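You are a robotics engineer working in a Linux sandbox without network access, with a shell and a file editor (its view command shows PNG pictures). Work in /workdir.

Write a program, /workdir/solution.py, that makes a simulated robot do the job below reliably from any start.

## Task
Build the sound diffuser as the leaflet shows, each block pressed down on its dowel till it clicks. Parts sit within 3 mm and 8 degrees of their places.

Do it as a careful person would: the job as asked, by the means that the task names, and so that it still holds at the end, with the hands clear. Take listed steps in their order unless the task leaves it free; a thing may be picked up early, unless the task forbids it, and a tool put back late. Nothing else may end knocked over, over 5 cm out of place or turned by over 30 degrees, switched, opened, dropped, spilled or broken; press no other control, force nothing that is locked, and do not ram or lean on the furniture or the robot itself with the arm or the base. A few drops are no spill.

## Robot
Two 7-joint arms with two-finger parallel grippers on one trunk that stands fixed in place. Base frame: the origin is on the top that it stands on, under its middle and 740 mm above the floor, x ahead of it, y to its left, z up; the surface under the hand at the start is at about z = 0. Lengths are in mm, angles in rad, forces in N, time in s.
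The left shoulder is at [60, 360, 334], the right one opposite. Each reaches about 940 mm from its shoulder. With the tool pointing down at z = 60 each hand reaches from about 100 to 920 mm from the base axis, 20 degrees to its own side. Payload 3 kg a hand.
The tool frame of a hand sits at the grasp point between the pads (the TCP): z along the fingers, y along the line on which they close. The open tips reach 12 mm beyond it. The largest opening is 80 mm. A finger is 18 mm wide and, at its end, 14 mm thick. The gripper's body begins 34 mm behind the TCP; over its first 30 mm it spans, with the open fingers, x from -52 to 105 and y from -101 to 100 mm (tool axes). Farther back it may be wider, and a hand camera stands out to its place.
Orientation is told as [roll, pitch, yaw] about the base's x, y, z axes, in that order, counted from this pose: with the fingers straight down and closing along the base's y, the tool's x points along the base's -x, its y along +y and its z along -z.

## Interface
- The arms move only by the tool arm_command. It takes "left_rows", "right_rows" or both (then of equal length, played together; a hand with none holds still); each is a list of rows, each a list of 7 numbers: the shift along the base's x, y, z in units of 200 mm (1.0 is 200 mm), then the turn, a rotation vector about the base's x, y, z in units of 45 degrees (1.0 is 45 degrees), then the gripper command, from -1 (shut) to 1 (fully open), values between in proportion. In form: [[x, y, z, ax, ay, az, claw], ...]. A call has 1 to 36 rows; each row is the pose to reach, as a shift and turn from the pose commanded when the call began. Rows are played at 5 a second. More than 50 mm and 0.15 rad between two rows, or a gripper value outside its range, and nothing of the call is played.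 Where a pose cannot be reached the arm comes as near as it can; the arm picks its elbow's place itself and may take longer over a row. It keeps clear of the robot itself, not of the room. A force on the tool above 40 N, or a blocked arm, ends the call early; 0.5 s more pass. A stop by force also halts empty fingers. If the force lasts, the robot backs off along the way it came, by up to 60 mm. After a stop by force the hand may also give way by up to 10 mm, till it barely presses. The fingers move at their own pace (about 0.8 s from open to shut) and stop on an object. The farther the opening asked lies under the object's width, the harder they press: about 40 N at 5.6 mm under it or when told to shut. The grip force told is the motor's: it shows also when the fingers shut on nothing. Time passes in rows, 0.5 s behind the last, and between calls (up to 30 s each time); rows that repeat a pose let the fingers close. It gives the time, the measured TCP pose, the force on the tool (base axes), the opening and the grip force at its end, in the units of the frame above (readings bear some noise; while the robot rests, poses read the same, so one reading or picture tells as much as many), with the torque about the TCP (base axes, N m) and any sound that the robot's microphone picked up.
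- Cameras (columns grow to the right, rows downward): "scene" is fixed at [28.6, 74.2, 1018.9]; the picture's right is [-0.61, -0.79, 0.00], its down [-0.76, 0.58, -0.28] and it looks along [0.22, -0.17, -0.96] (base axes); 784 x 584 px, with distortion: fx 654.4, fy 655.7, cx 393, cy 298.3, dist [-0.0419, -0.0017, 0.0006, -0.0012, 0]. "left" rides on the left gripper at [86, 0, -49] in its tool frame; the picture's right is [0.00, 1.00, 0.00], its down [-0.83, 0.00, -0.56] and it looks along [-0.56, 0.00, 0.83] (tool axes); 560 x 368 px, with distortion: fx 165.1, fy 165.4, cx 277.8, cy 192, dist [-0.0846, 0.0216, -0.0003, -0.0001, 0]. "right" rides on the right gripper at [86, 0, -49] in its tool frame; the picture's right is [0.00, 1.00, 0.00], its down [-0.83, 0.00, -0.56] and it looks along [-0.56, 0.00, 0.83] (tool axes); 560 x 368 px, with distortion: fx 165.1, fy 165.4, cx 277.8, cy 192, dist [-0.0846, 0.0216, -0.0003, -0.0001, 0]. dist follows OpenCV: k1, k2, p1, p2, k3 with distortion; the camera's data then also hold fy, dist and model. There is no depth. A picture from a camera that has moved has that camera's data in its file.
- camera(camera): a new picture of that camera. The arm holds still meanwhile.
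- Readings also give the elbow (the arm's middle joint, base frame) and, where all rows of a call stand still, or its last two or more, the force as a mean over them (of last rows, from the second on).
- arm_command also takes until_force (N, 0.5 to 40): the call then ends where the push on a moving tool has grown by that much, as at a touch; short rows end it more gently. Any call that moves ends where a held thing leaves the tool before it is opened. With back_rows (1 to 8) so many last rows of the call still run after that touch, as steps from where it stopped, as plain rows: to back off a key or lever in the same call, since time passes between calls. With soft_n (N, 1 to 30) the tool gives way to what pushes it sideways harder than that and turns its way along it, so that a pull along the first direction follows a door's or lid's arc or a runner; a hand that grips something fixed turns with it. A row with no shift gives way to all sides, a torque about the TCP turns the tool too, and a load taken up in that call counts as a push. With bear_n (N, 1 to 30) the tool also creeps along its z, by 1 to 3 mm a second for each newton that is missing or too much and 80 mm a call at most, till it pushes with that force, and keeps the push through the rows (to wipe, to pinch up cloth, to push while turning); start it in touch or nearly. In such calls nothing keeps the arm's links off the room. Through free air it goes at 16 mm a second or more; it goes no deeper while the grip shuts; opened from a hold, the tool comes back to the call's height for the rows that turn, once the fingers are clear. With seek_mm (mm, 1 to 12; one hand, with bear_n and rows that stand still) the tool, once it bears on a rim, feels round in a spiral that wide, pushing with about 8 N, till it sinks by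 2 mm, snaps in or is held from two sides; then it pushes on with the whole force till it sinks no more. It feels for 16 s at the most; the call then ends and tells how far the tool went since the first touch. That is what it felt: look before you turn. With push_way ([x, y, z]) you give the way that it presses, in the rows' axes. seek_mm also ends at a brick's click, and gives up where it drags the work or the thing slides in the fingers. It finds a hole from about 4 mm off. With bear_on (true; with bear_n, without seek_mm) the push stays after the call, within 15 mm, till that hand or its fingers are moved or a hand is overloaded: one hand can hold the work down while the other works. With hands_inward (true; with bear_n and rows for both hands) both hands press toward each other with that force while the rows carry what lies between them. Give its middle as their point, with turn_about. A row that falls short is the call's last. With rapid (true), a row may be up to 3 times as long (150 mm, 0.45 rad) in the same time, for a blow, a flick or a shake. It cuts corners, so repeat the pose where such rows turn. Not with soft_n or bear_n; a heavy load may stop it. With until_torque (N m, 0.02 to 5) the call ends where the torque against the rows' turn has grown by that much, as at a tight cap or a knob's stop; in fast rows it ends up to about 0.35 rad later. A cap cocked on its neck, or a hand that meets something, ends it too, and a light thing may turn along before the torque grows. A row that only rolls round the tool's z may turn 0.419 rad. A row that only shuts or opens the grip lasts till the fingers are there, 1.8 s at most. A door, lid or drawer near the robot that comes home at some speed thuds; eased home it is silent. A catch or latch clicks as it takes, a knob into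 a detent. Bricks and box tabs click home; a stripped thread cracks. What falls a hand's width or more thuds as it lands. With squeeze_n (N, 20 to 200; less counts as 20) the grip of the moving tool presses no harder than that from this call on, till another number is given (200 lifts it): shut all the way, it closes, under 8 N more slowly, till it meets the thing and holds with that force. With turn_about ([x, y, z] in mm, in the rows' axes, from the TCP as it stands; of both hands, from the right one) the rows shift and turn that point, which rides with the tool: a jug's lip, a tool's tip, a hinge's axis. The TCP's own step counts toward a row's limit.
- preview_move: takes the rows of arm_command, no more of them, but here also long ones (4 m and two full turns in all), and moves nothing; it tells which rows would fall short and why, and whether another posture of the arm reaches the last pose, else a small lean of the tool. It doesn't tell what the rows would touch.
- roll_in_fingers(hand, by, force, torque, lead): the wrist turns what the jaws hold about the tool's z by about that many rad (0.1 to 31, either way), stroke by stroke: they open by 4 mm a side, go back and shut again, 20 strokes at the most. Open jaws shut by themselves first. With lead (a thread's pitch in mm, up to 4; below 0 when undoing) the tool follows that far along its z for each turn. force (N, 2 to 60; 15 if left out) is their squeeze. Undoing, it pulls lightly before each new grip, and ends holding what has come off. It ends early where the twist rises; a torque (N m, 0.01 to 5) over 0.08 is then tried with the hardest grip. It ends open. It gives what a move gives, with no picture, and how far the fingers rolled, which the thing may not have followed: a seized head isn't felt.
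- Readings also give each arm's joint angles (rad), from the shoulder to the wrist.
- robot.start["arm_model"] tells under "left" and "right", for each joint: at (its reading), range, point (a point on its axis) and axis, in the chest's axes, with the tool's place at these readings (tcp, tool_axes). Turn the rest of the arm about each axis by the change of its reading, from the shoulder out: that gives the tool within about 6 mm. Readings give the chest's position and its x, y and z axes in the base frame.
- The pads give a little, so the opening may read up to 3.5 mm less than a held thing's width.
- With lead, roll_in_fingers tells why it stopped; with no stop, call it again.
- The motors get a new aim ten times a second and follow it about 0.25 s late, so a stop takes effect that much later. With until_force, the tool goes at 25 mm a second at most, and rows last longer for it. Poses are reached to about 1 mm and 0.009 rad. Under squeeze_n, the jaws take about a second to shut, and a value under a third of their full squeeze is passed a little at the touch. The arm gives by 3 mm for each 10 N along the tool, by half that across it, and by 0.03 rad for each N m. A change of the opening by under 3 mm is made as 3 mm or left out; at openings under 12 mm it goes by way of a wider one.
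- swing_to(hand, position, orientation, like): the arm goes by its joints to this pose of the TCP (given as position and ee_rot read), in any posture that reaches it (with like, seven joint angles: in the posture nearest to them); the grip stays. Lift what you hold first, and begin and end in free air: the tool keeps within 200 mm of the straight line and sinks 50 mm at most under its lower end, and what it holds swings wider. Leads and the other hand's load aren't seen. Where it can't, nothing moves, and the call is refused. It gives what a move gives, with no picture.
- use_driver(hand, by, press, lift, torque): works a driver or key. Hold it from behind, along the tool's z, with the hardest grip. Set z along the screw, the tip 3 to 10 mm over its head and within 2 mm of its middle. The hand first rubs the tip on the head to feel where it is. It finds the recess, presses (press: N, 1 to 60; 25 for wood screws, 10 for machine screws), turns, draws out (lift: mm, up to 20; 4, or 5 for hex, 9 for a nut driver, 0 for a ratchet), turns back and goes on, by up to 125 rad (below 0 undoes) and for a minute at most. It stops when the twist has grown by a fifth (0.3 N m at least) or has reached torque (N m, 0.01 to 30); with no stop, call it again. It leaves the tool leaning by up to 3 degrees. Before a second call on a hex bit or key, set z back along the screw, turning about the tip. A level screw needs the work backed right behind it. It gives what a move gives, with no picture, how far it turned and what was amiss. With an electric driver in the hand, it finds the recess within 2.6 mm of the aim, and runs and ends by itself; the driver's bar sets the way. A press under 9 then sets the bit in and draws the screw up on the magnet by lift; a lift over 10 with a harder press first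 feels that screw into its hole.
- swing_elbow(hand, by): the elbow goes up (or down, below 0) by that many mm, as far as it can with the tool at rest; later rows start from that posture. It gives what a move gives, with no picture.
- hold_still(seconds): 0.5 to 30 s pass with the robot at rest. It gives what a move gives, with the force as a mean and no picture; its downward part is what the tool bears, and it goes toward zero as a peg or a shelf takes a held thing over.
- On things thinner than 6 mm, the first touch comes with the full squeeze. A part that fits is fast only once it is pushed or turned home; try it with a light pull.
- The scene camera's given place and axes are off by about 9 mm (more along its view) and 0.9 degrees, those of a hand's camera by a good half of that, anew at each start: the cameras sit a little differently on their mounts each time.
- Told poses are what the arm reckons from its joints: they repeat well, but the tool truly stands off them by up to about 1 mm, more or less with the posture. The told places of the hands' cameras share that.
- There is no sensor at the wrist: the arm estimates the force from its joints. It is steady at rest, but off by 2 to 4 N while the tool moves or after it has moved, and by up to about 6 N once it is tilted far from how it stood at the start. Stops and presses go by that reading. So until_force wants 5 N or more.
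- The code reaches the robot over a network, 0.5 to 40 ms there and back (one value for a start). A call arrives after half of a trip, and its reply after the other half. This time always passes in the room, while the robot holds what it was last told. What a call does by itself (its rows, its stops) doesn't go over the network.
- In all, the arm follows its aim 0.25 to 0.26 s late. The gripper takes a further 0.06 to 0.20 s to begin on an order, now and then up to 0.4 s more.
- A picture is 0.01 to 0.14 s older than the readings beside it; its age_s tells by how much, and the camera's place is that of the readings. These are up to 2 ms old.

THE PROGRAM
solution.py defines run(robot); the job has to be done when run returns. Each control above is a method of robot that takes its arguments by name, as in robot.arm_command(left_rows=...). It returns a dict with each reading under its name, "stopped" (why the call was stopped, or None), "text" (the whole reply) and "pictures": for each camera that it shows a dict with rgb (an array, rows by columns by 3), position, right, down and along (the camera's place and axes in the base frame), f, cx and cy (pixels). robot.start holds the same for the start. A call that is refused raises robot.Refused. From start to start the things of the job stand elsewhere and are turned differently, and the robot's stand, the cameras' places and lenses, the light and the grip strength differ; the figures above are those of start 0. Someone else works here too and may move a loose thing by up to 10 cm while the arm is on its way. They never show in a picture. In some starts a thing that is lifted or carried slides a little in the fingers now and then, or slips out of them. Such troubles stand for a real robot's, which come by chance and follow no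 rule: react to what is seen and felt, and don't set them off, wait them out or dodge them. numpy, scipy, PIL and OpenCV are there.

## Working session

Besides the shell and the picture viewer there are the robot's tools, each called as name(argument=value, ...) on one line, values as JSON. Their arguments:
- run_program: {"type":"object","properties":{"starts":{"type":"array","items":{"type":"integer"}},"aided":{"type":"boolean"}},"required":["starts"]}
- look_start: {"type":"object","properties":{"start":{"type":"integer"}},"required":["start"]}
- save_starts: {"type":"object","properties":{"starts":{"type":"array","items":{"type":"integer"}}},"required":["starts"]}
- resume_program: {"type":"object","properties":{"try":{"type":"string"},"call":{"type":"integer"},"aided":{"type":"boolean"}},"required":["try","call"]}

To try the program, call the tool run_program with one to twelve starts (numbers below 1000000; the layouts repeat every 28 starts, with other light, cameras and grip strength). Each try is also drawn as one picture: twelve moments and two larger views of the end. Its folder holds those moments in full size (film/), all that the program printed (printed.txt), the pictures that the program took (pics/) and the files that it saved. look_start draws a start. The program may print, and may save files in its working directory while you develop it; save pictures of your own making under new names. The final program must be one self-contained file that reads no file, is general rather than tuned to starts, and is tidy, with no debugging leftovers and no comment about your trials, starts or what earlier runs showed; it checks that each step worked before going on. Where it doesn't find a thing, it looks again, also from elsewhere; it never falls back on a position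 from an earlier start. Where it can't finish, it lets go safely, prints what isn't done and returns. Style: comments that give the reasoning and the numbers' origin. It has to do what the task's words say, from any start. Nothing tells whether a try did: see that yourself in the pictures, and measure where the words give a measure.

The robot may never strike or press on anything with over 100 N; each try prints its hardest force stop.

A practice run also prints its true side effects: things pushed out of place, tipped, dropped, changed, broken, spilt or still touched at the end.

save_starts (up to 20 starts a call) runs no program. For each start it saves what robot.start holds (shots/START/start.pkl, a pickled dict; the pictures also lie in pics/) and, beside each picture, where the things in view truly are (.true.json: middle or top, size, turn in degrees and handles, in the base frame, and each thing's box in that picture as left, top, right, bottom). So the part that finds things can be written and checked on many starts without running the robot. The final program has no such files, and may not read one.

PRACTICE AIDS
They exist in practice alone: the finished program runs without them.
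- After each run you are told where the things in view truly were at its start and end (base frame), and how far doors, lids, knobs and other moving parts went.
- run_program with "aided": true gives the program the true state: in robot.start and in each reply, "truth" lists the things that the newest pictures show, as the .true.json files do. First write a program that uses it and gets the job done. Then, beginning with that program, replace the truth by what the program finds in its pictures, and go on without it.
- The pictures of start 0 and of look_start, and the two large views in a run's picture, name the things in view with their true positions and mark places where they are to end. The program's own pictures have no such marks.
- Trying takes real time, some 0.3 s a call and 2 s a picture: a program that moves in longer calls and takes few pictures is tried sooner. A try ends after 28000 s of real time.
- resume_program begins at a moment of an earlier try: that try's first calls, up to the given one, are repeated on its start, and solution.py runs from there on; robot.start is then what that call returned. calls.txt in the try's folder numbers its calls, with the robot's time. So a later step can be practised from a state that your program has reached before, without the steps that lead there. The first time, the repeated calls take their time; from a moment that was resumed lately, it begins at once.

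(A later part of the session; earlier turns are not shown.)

run_program(starts=[22,25,6,8,9,10], aided=true)

```text
start 22: the program ran to its end; ended at 2677 s after 1358 calls; force stops 1, the hardest at 40 N; side effects: none; picture: runs/020_start22/film.png
truly, at the start (base frame, mm): diffuser backboard middle [265.0, 130.0, 17.0], turned -86.0 degrees; pale wooden block middle [216.0, 409.0, 17.0], turned -137.0 degrees; pale wooden block middle [210.0, -50.0, 17.0], turned -87.0 degrees; pale wooden block middle [235.0, 316.0, 17.0], turned -46.0 degrees; pale wooden block middle [210.0, -125.0, 17.0], turned -88.0 degrees; honey wooden block middle [210.0, -200.0, 29.0], turned -89.0 degrees; honey wooden block middle [285.0, -50.0, 29.0], turned -86.0 degrees; honey wooden block middle [300.0, 472.0, 29.0], turned -89.0 degrees; honey wooden block middle [303.0, 397.0, 29.0], turned -90.0 degrees; red wooden block middle [285.0, -125.0, 42.0], turned -86.0 degrees; red wooden block middle [305.0, 322.0, 42.0], turned -91.0 degrees; red wooden block middle [285.0, -200.0, 42.0], turned -89.0 degrees; red wooden block middle [360.0, -50.0, 42.0], turned -88.0 degrees; dark wooden block middle [375.0, 475.0, 54.0], turned -92.0 degrees; dark wooden block middle [360.0, -125.0, 54.0], turned -87.0 degrees; dark wooden block middle [378.0, 400.0, 54.0], turned -88.0 degrees
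truly, at the end (base frame, mm): diffuser backboard middle [263.0, 133.0, 17.0], turned -86.0 degrees; pale wooden block middle [212.0, 129.0, 33.0], turned -176.0 degrees; pale wooden block middle [329.0, 138.0, 33.0], turned -85.0 degrees; pale wooden block middle [245.0, 210.0, 33.0], turned -86.0 degrees; pale wooden block middle [296.0, 57.0, 33.0], turned -175.0 degrees; honey wooden block middle [335.0, 60.0, 46.0], turned -85.0 degrees; honey wooden block middle [323.0, 215.0, 45.0], turned -176.0 degrees; honey wooden block middle [209.0, 168.0, 45.0], turned -86.0 degrees; honey wooden block middle [290.0, 135.0, 45.0], turned 4.0 degrees; honey wooden block middle [215.0, 90.0, 45.0], turned -85.0 degrees; red wooden block middle [257.0, 54.0, 58.0], turned -85.0 degrees; red wooden block middle [248.0, 171.0, 58.0], turned -176.0 degrees; red wooden block middle [332.0, 99.0, 58.0], turned 5.0 degrees; red wooden block middle [284.0, 212.0, 58.0], turned -86.0 degrees; dark wooden block middle [251.0, 132.0, 70.0], turned -176.0 degrees; dark wooden block middle [206.0, 207.0, 70.0], turned -86.0 degrees
a pale block is no longer where it was; looking again
test drop; looking again
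test drop; looking again
test drop; looking again
test drop; looking again
test drop; looking again
a pale block found no flat place to stand; looking again
test drop; looking again
test drop; looking again
test drop; looking again
test drop; looking again
test drop; looking again
a honey block is no longer where it was; looking again
Done: every block has clicked onto its dowel.

start 25: the program ran to its end; ended at 1452 s after 620 calls; force stops 0; side effects: none; picture: runs/020_start25/film.png
truly, at the start (base frame, mm): diffuser backboard middle [256.0, -58.0, 17.0], turned -94.0 degrees; pale wooden block middle [224.0, 222.0, 17.0], turned -60.0 degrees; pale wooden block middle [210.0, -250.0, 17.0], turned -87.0 degrees; pale wooden block middle [210.0, -325.0, 17.0], turned -88.0 degrees; honey wooden block middle [210.0, -400.0, 29.0], turned -89.0 degrees; honey wooden block middle [285.0, -250.0, 29.0], turned -86.0 degrees; honey wooden block middle [291.0, 274.0, 29.0], turned -91.0 degrees; honey wooden block middle [291.0, 199.0, 29.0], turned -92.0 degrees; red wooden block middle [285.0, -325.0, 42.0], turned -86.0 degrees; red wooden block middle [291.0, 124.0, 42.0], turned -93.0 degrees; red wooden block middle [285.0, -400.0, 42.0], turned -89.0 degrees; red wooden block middle [360.0, -250.0, 42.0], turned -88.0 degrees; dark wooden block middle [366.0, 274.0, 54.0], turned -94.0 degrees; dark wooden block middle [360.0, -325.0, 54.0], turned -87.0 degrees; dark wooden block middle [366.0, 199.0, 54.0], turned -90.0 degrees; dark wooden block middle [366.0, 124.0, 54.0], turned -93.0 degrees
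truly, at the end (base frame, mm): diffuser backboard middle [257.0, -59.0, 17.0], turned -94.0 degrees; pale wooden block middle [207.0, -56.0, 33.0], turned -4.0 degrees; pale wooden block middle [279.0, -139.0, 33.0], turned 175.0 degrees; pale wooden block middle [108.0, 15.0, 13.0], turned 58.0 degrees; pale wooden block middle [323.0, -64.0, 33.0], turned -5.0 degrees; honey wooden block middle [285.0, -250.0, 29.0], turned -86.0 degrees; red wooden block middle [69.0, -151.0, 38.0], turned -30.0 degrees; red wooden block middle [360.0, -250.0, 42.0], turned -88.0 degrees; dark wooden block middle [360.0, -325.0, 54.0], turned -87.0 degrees; dark wooden block middle [360.0, -400.0, 54.0], turned -86.0 degrees
test drop; looking again
test drop; looking again
the hand met something on its way down to a pale block; looking again
a pale block is no longer where it was; looking again
a pale block has slid too far in the fingers to be pressed; looking again
test drop; looking again
test drop; looking again
test drop; looking again
no pale block can be taken; looking again
no pale block can be taken; looking again
no pale block can be taken; looking again
no pale block can be taken; looking again
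no pale block can be taken; looking again
no pale block can be taken; looking again
no pale block can be taken; looking again
no pale block can be taken; looking again
Stopping: the pale blocks could not all be put on.
Not done: honey block in row 1, column 1, dark block in row 1, column 2, red block in row 1, column 4, honey block in row 1, column 5, red block in row 2, column 1, honey block in row 2, column 3, dark block in row 2, column 4, pale block in row 3, column 1, red block in row 3, column 2, dark block in row 3, column 3, red block in row 3, column 5, dark block in row 4, column 1, honey block in row 4, column 2, honey block in row 4, column 4, dark block in row 4, column 5

start 6: the program ran to its end; ended at 2630 s after 1452 calls; force stops 0; side effects: none; picture: runs/020_start6/film.png
truly, at the start (base frame, mm): diffuser backboard middle [274.0, -78.0, 17.0], turned -88.0 degrees; pale wooden block middle [131.0, 236.0, 13.0], turned 72.0 degrees; pale wooden block middle [210.0, -250.0, 17.0], turned -87.0 degrees; pale wooden block middle [81.0, 149.0, 13.0], turned 20.0 degrees; pale wooden block middle [210.0, -325.0, 17.0], turned -88.0 degrees; honey wooden block middle [210.0, -400.0, 29.0], turned -89.0 degrees; honey wooden block middle [210.0, 120.0, 29.0], turned -94.0 degrees; honey wooden block middle [285.0, -250.0, 29.0], turned -86.0 degrees; honey wooden block middle [285.0, 270.0, 29.0], turned -92.0 degrees; honey wooden block middle [285.0, 195.0, 29.0], turned -92.0 degrees; red wooden block middle [285.0, -325.0, 42.0], turned -86.0 degrees; red wooden block middle [285.0, 120.0, 42.0], turned -93.0 degrees; red wooden block middle [285.0, -400.0, 42.0], turned -89.0 degrees; red wooden block middle [360.0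, -250.0, 42.0], turned -88.0 degrees; dark wooden block middle [360.0, 270.0, 54.0], turned -94.0 degrees; dark wooden block middle [360.0, -325.0, 54.0], turned -87.0 degrees
truly, at the end (base frame, mm): diffuser backboard middle [275.0, -85.0, 17.0], turned -89.0 degrees; pale wooden block middle [261.0, -7.0, 33.0], turned 91.0 degrees; pale wooden block middle [341.0, -84.0, 33.0], turned 1.0 degrees; pale wooden block middle [224.0, -86.0, 33.0], turned -88.0 degrees; pale wooden block middle [303.0, -163.0, 33.0], turned -88.0 degrees; honey wooden block middle [339.0, -6.0, 45.0], turned -179.0 degrees; honey wooden block middle [302.0, -85.0, 45.0], turned 91.0 degrees; honey wooden block middle [224.0, -125.0, 45.0], turned -89.0 degrees; honey wooden block middle [342.0, -162.0, 45.0], turned 91.0 degrees; honey wooden block middle [223.0, -47.0, 45.0], turned 91.0 degrees; red wooden block middle [262.0, -46.0, 58.0], turned 1.0 degrees; red wooden block middle [300.0, -7.0, 58.0], turned -179.0 degrees; red wooden block middle [264.0, -163.0, 58.0], turned -89.0 degrees; red wooden block middle [341.0, -123.0, 58.0], turned -89.0 degrees; dark wooden block middle [340.0, -45.0, 70.0], turned -89.0 degrees; dark wooden block middle [302.0, -124.0, 70.0], turned -89.0 degrees
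a pale block has slid too far in the fingers to be pressed; looking again
a pale block has slid too far in the fingers to be pressed; looking again
test drop; looking again
a pale block has slid too far in the fingers to be pressed; looking again
a pale block has slid too far in the fingers to be pressed; looking again
test drop; looking again
a pale block has slid too far in the fingers to be pressed; looking again
a pale block has slid too far in the fingers to be pressed; looking again
test drop; looking again
test drop; looking again
a pale block has slid too far in the fingers to be pressed; looking again
test drop; looking again
test drop; looking again
test drop; looking again
test drop; looking again
test drop; looking again
test drop; looking again
the right hand stopped on its way (out of reach); looking again
Done: every block has clicked onto its dowel.

start 8: the program crashed; ended at 701 s after 362 calls; force stops 0; side effects: none; picture: runs/020_start8/film.png
truly, at the start (base frame, mm): diffuser backboard middle [245.0, -51.0, 17.0], turned -90.0 degrees; pale wooden block middle [210.0, 270.0, 17.0], turned -90.0 degrees; pale wooden block middle [210.0, -250.0, 17.0], turned -87.0 degrees; pale wooden block middle [32.0, 136.0, 13.0], turned -27.0 degrees; pale wooden block middle [210.0, -325.0, 17.0], turned -88.0 degrees; honey wooden block middle [210.0, -400.0, 29.0], turned -89.0 degrees; honey wooden block middle [216.0, 191.0, 23.0], turned -153.0 degrees; honey wooden block middle [285.0, -250.0, 29.0], turned -86.0 degrees; honey wooden block middle [285.0, 270.0, 29.0], turned -92.0 degrees; honey wooden block middle [285.0, 195.0, 29.0], turned -92.0 degrees; red wooden block middle [285.0, -325.0, 42.0], turned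 -86.0 degrees; red wooden block middle [285.0, 120.0, 42.0], turned -93.0 degrees; red wooden block middle [285.0, -400.0, 42.0], turned -89.0 degrees; red wooden block middle [360.0, -250.0, 42.0], turned -88.0 degrees; dark wooden block middle [360.0, 270.0, 54.0], turned -94.0 degrees; dark wooden block middle [360.0, -325.0, 54.0], turned -87.0 degrees
truly, at the end (base frame, mm): diffuser backboard middle [244.0, -51.0, 17.0], turned -90.0 degrees; pale wooden block middle [212.0, 263.0, 17.0], turned -90.0 degrees; pale wooden block middle [272.0, -129.0, 33.0], turned -180.0 degrees; pale wooden block middle [107.0, 69.0, 13.0], turned 67.0 degrees; pale wooden block middle [210.0, -325.0, 17.0], turned -88.0 degrees; honey wooden block middle [210.0, -400.0, 29.0], turned -89.0 degrees; honey wooden block middle [216.0, 191.0, 23.0], turned -153.0 degrees; honey wooden block middle [285.0, -250.0, 29.0], turned -86.0 degrees; honey wooden block middle [285.0, 270.0, 29.0], turned -92.0 degrees; honey wooden block middle [285.0, 195.0, 29.0], turned -92.0 degrees; red wooden block middle [285.0, 120.0, 42.0], turned -93.0 degrees; dark wooden block middle [360.0, 270.0, 54.0], turned -94.0 degrees; dark wooden block middle [360.0, 195.0, 54.0], turned -90.0 degrees; dark wooden block middle [360.0, 120.0, 54.0], turned -93.0 degrees; dark wooden block middle [360.0, -400.0, 54.0], turned -86.0 degrees
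test drop; looking again
test drop; looking again
the hand met something on its way down to a pale block; looking again
test drop; looking again
it found no way there; nothing moved; looking again
test drop; looking again
test drop; looking again
test drop; looking again
the right hand stopped on its way (out of reach); looking again
Traceback (most recent call last):
  File "solution.py", line 1800, in run
    try: _run(robot)
         ~~~~^^^^^^^
  File "solution.py", line 1692, in run
    builder.build()
    ~~~~~~~~~~~~~^^
  File "solution.py", line 1656, in build
    self.take_stock(views)
    ~~~~~~~~~~~~~~~^^^^^^^
  File "solution.py", line 1713, in g
    t = _tm.process_time(); r = f(self, *a, **k); after(self, r, _tm.process_time() - t, *a, **k); return r
                                ~^^^^^^^^^^^^^^^
  File "solution.py", line 1347, in take_stock
    board.follow(closest(views, board.place, 3), [])
    ~~~~~~~~~~~~^^^^^^^^^^^^^^^^^^^^^^^^^^^^^^^^^^^^
  File "solution.py", line 1713, in g
    t = _tm.process_time(); r = f(self, *a, **k); after(self, r, _tm.process_time() - t, *a, **k); return r
                                ~^^^^^^^^^^^^^^^
  File "solution.py", line 629, in follow
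    place, agreement = self.search(views, model, 15, 2)
                       ~~~~~~~~~~~^^^^^^^^^^^^^^^^^^^^^
  File "solution.py", line 1713, in g
    t = _tm.process_time(); r = f(self, *a, **k); after(self, r, _tm.process_time() - t, *a, **k); return r
                                ~^^^^^^^^^^^^^^^
  File "solution.py", line 619, in search
    guesses.append(self.place + [*shifts[best, :2], spins[support[:, best].argmax()]])
                                                          ~~~~~~~^^^^^^^^^
IndexError: too many indices for array: array is 1-dimensional, but 2 were indexed

start 9: the program ran to its end; ended at 1930 s after 1099 calls; force stops 2, the hardest at 40 N; side effects: none; picture: runs/020_start9/film.png
truly, at the start (base frame, mm): diffuser backboard middle [259.0, -63.0, 17.0], turned -87.0 degrees; pale wooden block middle [136.0, 205.0, 13.0], turned 173.0 degrees; pale wooden block middle [210.0, -250.0, 17.0], turned -87.0 degrees; pale wooden block middle [210.0, 195.0, 17.0], turned -94.0 degrees; pale wooden block middle [210.0, -325.0, 17.0], turned -88.0 degrees; honey wooden block middle [210.0, -400.0, 29.0], turned -89.0 degrees; honey wooden block middle [285.0, -250.0, 29.0], turned -86.0 degrees; honey wooden block middle [285.0, 270.0, 29.0], turned -92.0 degrees; honey wooden block middle [285.0, 195.0, 29.0], turned -92.0 degrees; red wooden block middle [285.0, -325.0, 42.0], turned -86.0 degrees; red wooden block middle [285.0, 120.0, 42.0], turned -93.0 degrees; red wooden block middle [285.0, -400.0, 42.0], turned -89.0 degrees; red wooden block middle [360.0, -250.0, 42.0], turned -88.0 degrees; dark wooden block middle [360.0, 270.0, 54.0], turned -94.0 degrees; dark wooden block middle [360.0,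 -325.0, 54.0], turned -87.0 degrees; dark wooden block middle [360.0, 195.0, 54.0], turned -90.0 degrees
truly, at the end (base frame, mm): diffuser backboard middle [256.0, -63.0, 17.0], turned -87.0 degrees; pale wooden block middle [205.0, -65.0, 33.0], turned -178.0 degrees; pale wooden block middle [287.0, -139.0, 33.0], turned -176.0 degrees; pale wooden block middle [241.0, 15.0, 33.0], turned -88.0 degrees; pale wooden block middle [322.0, -59.0, 33.0], turned 3.0 degrees; honey wooden block middle [283.0, -61.0, 45.0], turned 3.0 degrees; honey wooden block middle [326.0, -137.0, 45.0], turned -87.0 degrees; honey wooden block middle [207.0, -104.0, 45.0], turned -87.0 degrees; honey wooden block middle [318.0, 18.0, 45.0], turned -87.0 degrees; honey wooden block middle [203.0, -26.0, 45.0], turned -87.0 degrees; red wooden block middle [324.0, -98.0, 58.0], turned 2.0 degrees; red wooden block middle [248.0, -141.0, 58.0], turned 93.0 degrees; red wooden block middle [280.0, 17.0, 58.0], turned -87.0 degrees; red wooden block middle [242.0, -24.0, 58.0], turned -87.0 degrees; dark wooden block middle [202.0, 13.0, 70.0], turned -87.0 degrees; dark wooden block middle [285.0, -100.0, 70.0], turned -87.0 degrees
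a pale block is no longer where it was; looking again
test drop; looking again
test drop; looking again
test drop; looking again
test drop; looking again
test drop; looking again
test drop; looking again
test drop; looking again
test drop; looking again
test drop; looking again
test drop; looking again
Done: every block has clicked onto its dowel.

start 10: the program crashed; ended at 531 s after 281 calls; force stops 0; side effects: none; picture: runs/020_start10/film.png
truly, at the start (base frame, mm): diffuser backboard middle [274.0, -59.0, 17.0], turned -91.0 degrees; pale wooden block middle [126.0, 229.0, 13.0], turned -7.0 degrees; pale wooden block middle [210.0, -250.0, 17.0], turned -87.0 degrees; pale wooden block middle [125.0, 95.0, 13.0], turned -67.0 degrees; pale wooden block middle [210.0, -325.0, 17.0], turned -88.0 degrees; honey wooden block middle [210.0, -400.0, 29.0], turned -89.0 degrees; honey wooden block middle [195.0, 191.0, 23.0], turned -79.0 degrees; honey wooden block middle [285.0, -250.0, 29.0], turned -86.0 degrees; honey wooden block middle [285.0, 270.0, 29.0], turned -92.0 degrees; honey wooden block middle [285.0, 195.0, 29.0], turned -92.0 degrees; red wooden block middle [285.0, -325.0, 42.0], turned -86.0 degrees; red wooden block middle [285.0, 120.0, 42.0], turned -93.0 degrees; red wooden block middle [285.0, -400.0, 42.0], turned -89.0 degrees; red wooden block middle [360.0, -250.0, 42.0], turned -88.0 degrees; dark wooden block middle [360.0, 270.0, 54.0], turned -94.0 degrees; dark wooden block middle [360.0, -325.0, 54.0], turned -87.0 degrees
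truly, at the end (base frame, mm): diffuser backboard middle [275.0, -60.0, 17.0], turned -91.0 degrees; pale wooden block middle [347.0, 387.0, 22.0], turned -119.0 degrees; pale wooden block middle [301.0, -138.0, 33.0], turned -92.0 degrees; pale wooden block middle [224.0, -59.0, 33.0], turned -91.0 degrees; pale wooden block middle [210.0, -325.0, 17.0], turned -88.0 degrees; honey wooden block middle [210.0, -400.0, 29.0], turned -89.0 degrees; honey wooden block middle [217.0, 170.0, 23.0], turned -76.0 degrees; honey wooden block middle [285.0, -250.0, 29.0], turned -86.0 degrees; honey wooden block middle [285.0, 270.0, 29.0], turned -92.0 degrees; honey wooden block middle [285.0, 195.0, 29.0], turned -92.0 degrees; red wooden block middle [285.0, -325.0, 42.0], turned -86.0 degrees; red wooden block middle [285.0, 120.0, 42.0], turned -93.0 degrees; red wooden block middle [285.0, -400.0, 42.0], turned -89.0 degrees; red wooden block middle [360.0, -250.0, 42.0], turned -88.0 degrees; dark wooden block middle [360.0, 270.0, 54.0], turned -94.0 degrees; dark wooden block middle [360.0, -325.0, 54.0], turned -87.0 degrees
test drop; looking again
a honey block is no longer where it was; looking again
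test drop; looking again
test drop; looking again
test drop; looking again
Traceback (most recent call last):
  File "solution.py", line 1800, in run
    try: _run(robot)
         ~~~~^^^^^^^
  File "solution.py", line 1692, in run
    builder.build()
    ~~~~~~~~~~~~~^^
  File "solution.py", line 1656, in build
    self.take_stock(views)
    ~~~~~~~~~~~~~~~^^^^^^^
  File "solution.py", line 1713, in g
    t = _tm.process_time(); r = f(self, *a, **k); after(self, r, _tm.process_time() - t, *a, **k); return r
                                ~^^^^^^^^^^^^^^^
  File "solution.py", line 1347, in take_stock
    board.follow(closest(views, board.place, 3), [])
    ~~~~~~~~~~~~^^^^^^^^^^^^^^^^^^^^^^^^^^^^^^^^^^^^
  File "solution.py", line 1713, in g
    t = _tm.process_time(); r = f(self, *a, **k); after(self, r, _tm.process_time() - t, *a, **k); return r
                                ~^^^^^^^^^^^^^^^
  File "solution.py", line 629, in follow
    place, agreement = self.search(views, model, 15, 2)
                       ~~~~~~~~~~~^^^^^^^^^^^^^^^^^^^^^
  File "solution.py", line 1713, in g
    t = _tm.process_time(); r = f(self, *a, **k); after(self, r, _tm.process_time() - t, *a, **k); return r
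                                ~^^^^^^^^^^^^^^^
  File "solution.py", line 619, in search
    guesses.append(self.place + [*shifts[best, :2], spins[support[:, best].argmax()]])
                                                          ~~~~~~~^^^^^^^^^
IndexError: too many indices for array: array is 1-dimensional, but 2 were indexed
```

```bash
cd /workdir/runs; for s in 8 10; do echo == $s; tail -22 020_start$s/trace.txt | cut -c1-420; done
```

```text
== 8
    661.1 r 1 [134.8   56.2  185.7    4.13  -0.02  -0.26]  err [-0.6 -0.4 -0.3  0.2] F [ 1.6 -1.1  0.5] w 46.5  
TROUBLE test drop
    661.8 r 1 [134.8   56.2  205.     4.13  -0.02  -0.26]  err [-0.7  0.   0.5  0.2] F [ 1.8 -0.4  0.3] w 46.5  
    669.9 r 35 [ 397.23 -330.    309.25    0.      0.      0.44]  err [ 0.07 -0.6   0.15  0.01] F [ 1.6 -0.9  1.4] w 80.1  
   pic 90 look_from_any
    672.8 r 11 [347.23   0.   339.25   0.     0.     0.44]  err [-0.93  0.2  -0.05  0.12] F [ 1.7 -1.8  1.6] w 80.1  
   pic 91 look_from_any
    675.6 r 11 [322.03 185.47 304.54   1.05   0.     0.35]  err [-0.33  0.43 -0.94 -0.11] F [ 1.7 -0.8  0.9] w 80.1  
   pic 92 look_from_any
    677.8 r 7 [170.   136.18 276.81   1.57   0.     0.17]  err [-0.8  -0.28 -0.11  0.03] F [ 0.5 -0.7  1.5] w 80.1  
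   pic 93 look_from_any
  search 15 [244.93 -51.76   0.2 ] 0.58 0.2s
  board [244.93 -51.76   0.2 ] True 0.2s
  lost [('pale', array([129.,  49., 173.]))]
  tumbled pale pics 94 n 4 [129.29  48.64 172.93] 130 -> [106.7   67.95  12.82] tilt 0 lean 0 score 0.81 7s TRUE d [ 0.3   1.05 -0.32] tilt 0
    688.3 r 7 [203.7  142.42 183.82   2.09   0.     0.  ]  err [-0.3  -0.02 -0.32  0.38] F [ 1.1 -1.3  1.7] w 80.1  
   pic 94 look_from_any
    694.1 r 9 [-71.56 150.93 221.85   2.62   0.     0.44]  err [-0.64 -0.83 -0.25 -0.07] F [ 1.1 -0.6  0.4] w 80.1  
   pic 95 look_from_any
    699.3 r 31 [ 420.  -560.   400.    -0.5    0.     0. ]  err [-441.7   638.5     0.5   160.52] F [ 0.8 -0.2  0.9] w 80.1  ["right hand out of reach, approached as far as the arm can: row 9 (row 9: the arm would meet the robot's body; short by 16.0 mm and 0.052 rad)"]
    701.2 r 7 [-53.01 124.1  400.     2.5    0.     0.42]  err [ 0.01  0.4  -0.3  -0.1 ] F [ 0.9 -1.3  0.2] w 80.1  
TROUBLE the right hand stopped on its way (out of reach)
== 10
    494.6 l 8 [464.1  -12.66 224.06  -1.57   0.     0.44]  err [0.1  0.16 0.34 0.04] F [0.2 0.9 0.5] w 79.6  
   pic 74 look_from_any
  tumbled pale pics 75 n 8 [464.1  184.27  15.02] 45 -> [464.48 182.77  13.25] tilt 0 lean 0 score 0.71 6s TRUE d [ 0.52  0.23 -0.75] tilt 180
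STOCK [0, 0, 0, 0] 8 16s d(360,-325,52)0.73/3.3 d(360,195,53)0.68/2.6 d(360,270,52)0.65/2.9 d(360,120,52)0.64/5.4 d(360,-400,52)0.60/1.7 r(285,-325,40)0.85/3.5 r(285,119,40)0.77/8.3 r(360,-250,41)0.76/5.2 r(285,-400,40)0.59/1.4 h(285,195,28)0.80/5.3 h(284,270,28)0.77/3.0 h(285,-250,28)0.75/4.3 h(210,-400,28)0.68/1.5 p(210,-325,15)0.71/3.3 h(215,169,22)L0.72/1.1 p(464,182,13)U0.71/9.6
MOVE left pale [464.48 182.77  13.25] [474.15 196.16  25.17  -2.2    0.    -0.53] 54.0 -> None [524.   292.01  35.45   1.57   0.     1.05] cost 11.1 cpu 144
    511.4 l 11 [474.15 196.16 150.15  -2.2    0.    -0.53]  err [ 0.45  0.14  0.35 -0.31] F [ 0.9 -0.4  0.8] w 53.6  
   pic 75 pick
  follow pale [464.45 182.78  12.53] d [-0.04  0.01 -0.72] score 0.74 sure 9.6 
    512.3 l 1 [473.98 196.27 150.15  -2.2    0.    -0.53]  err [ 0.72  0.03  0.65 -0.45] F [ 0.6 -0.1  0.6] w 53.6  
    516.9 l 20 [473.98 196.27  50.31  -2.2    0.    -0.53] {'until_force': 10} err [ 0.32 -0.07  0.39 -0.45] F [0.5 1.2 2. ] w 53.6  
   pic 76 pick
  follow pale [463.88 182.82  13.33] d [-0.57  0.03  0.8 ] score 0.78 sure 9.6 
    517.8 l 1 [473.46 196.26  50.31  -2.2    0.    -0.53]  err [-0.16 -0.06  0.49 -0.23] F [0.3 0.6 1.5] w 53.6  
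    519.5 l 6 [473.56 196.2   25.26  -2.2    0.    -0.53] {'until_force': 10} err [ 0.24  0.2   0.44 -0.23] F [ 0.3 -0.5  2.2] w 53.6  
   pic 77 pick
  follow pale [463.48 181.79  13.3 ] d [-0.4  -1.02 -0.03] score 0.84 sure 9.6 
    521.1 l 1 [473.56 196.2   25.26  -2.2    0.    -0.53]  err [ 0.34  0.1   0.34 -0.23] F [ 0.5 -0.8  2.4] w 37.6  
    529.6 l 1 [373.4  289.2  171.3   -4.83  -0.01   1.  ]  err [ 0.1  -0.5  -0.3  -0.21] F [ 1.4 -0.6  2.3] w 45.6  
DROP pale row 43 43 at [372.33 277.3  152.59]
    530.4 l 1 [373.4  289.2  196.3   -4.83  -0.01   1.  ]  err [-0.5  -0.4  -0.6  -0.21] F [ 0.3 -0.6  0.4] w 45.6  
TROUBLE test drop
    531.1 l 1 [373.4  289.2  205.    -4.83  -0.01   1.  ]  err [-0.2  -0.5  -0.2  -0.27] F [ 1.3 -0.5 -0.4] w 45.6  
```

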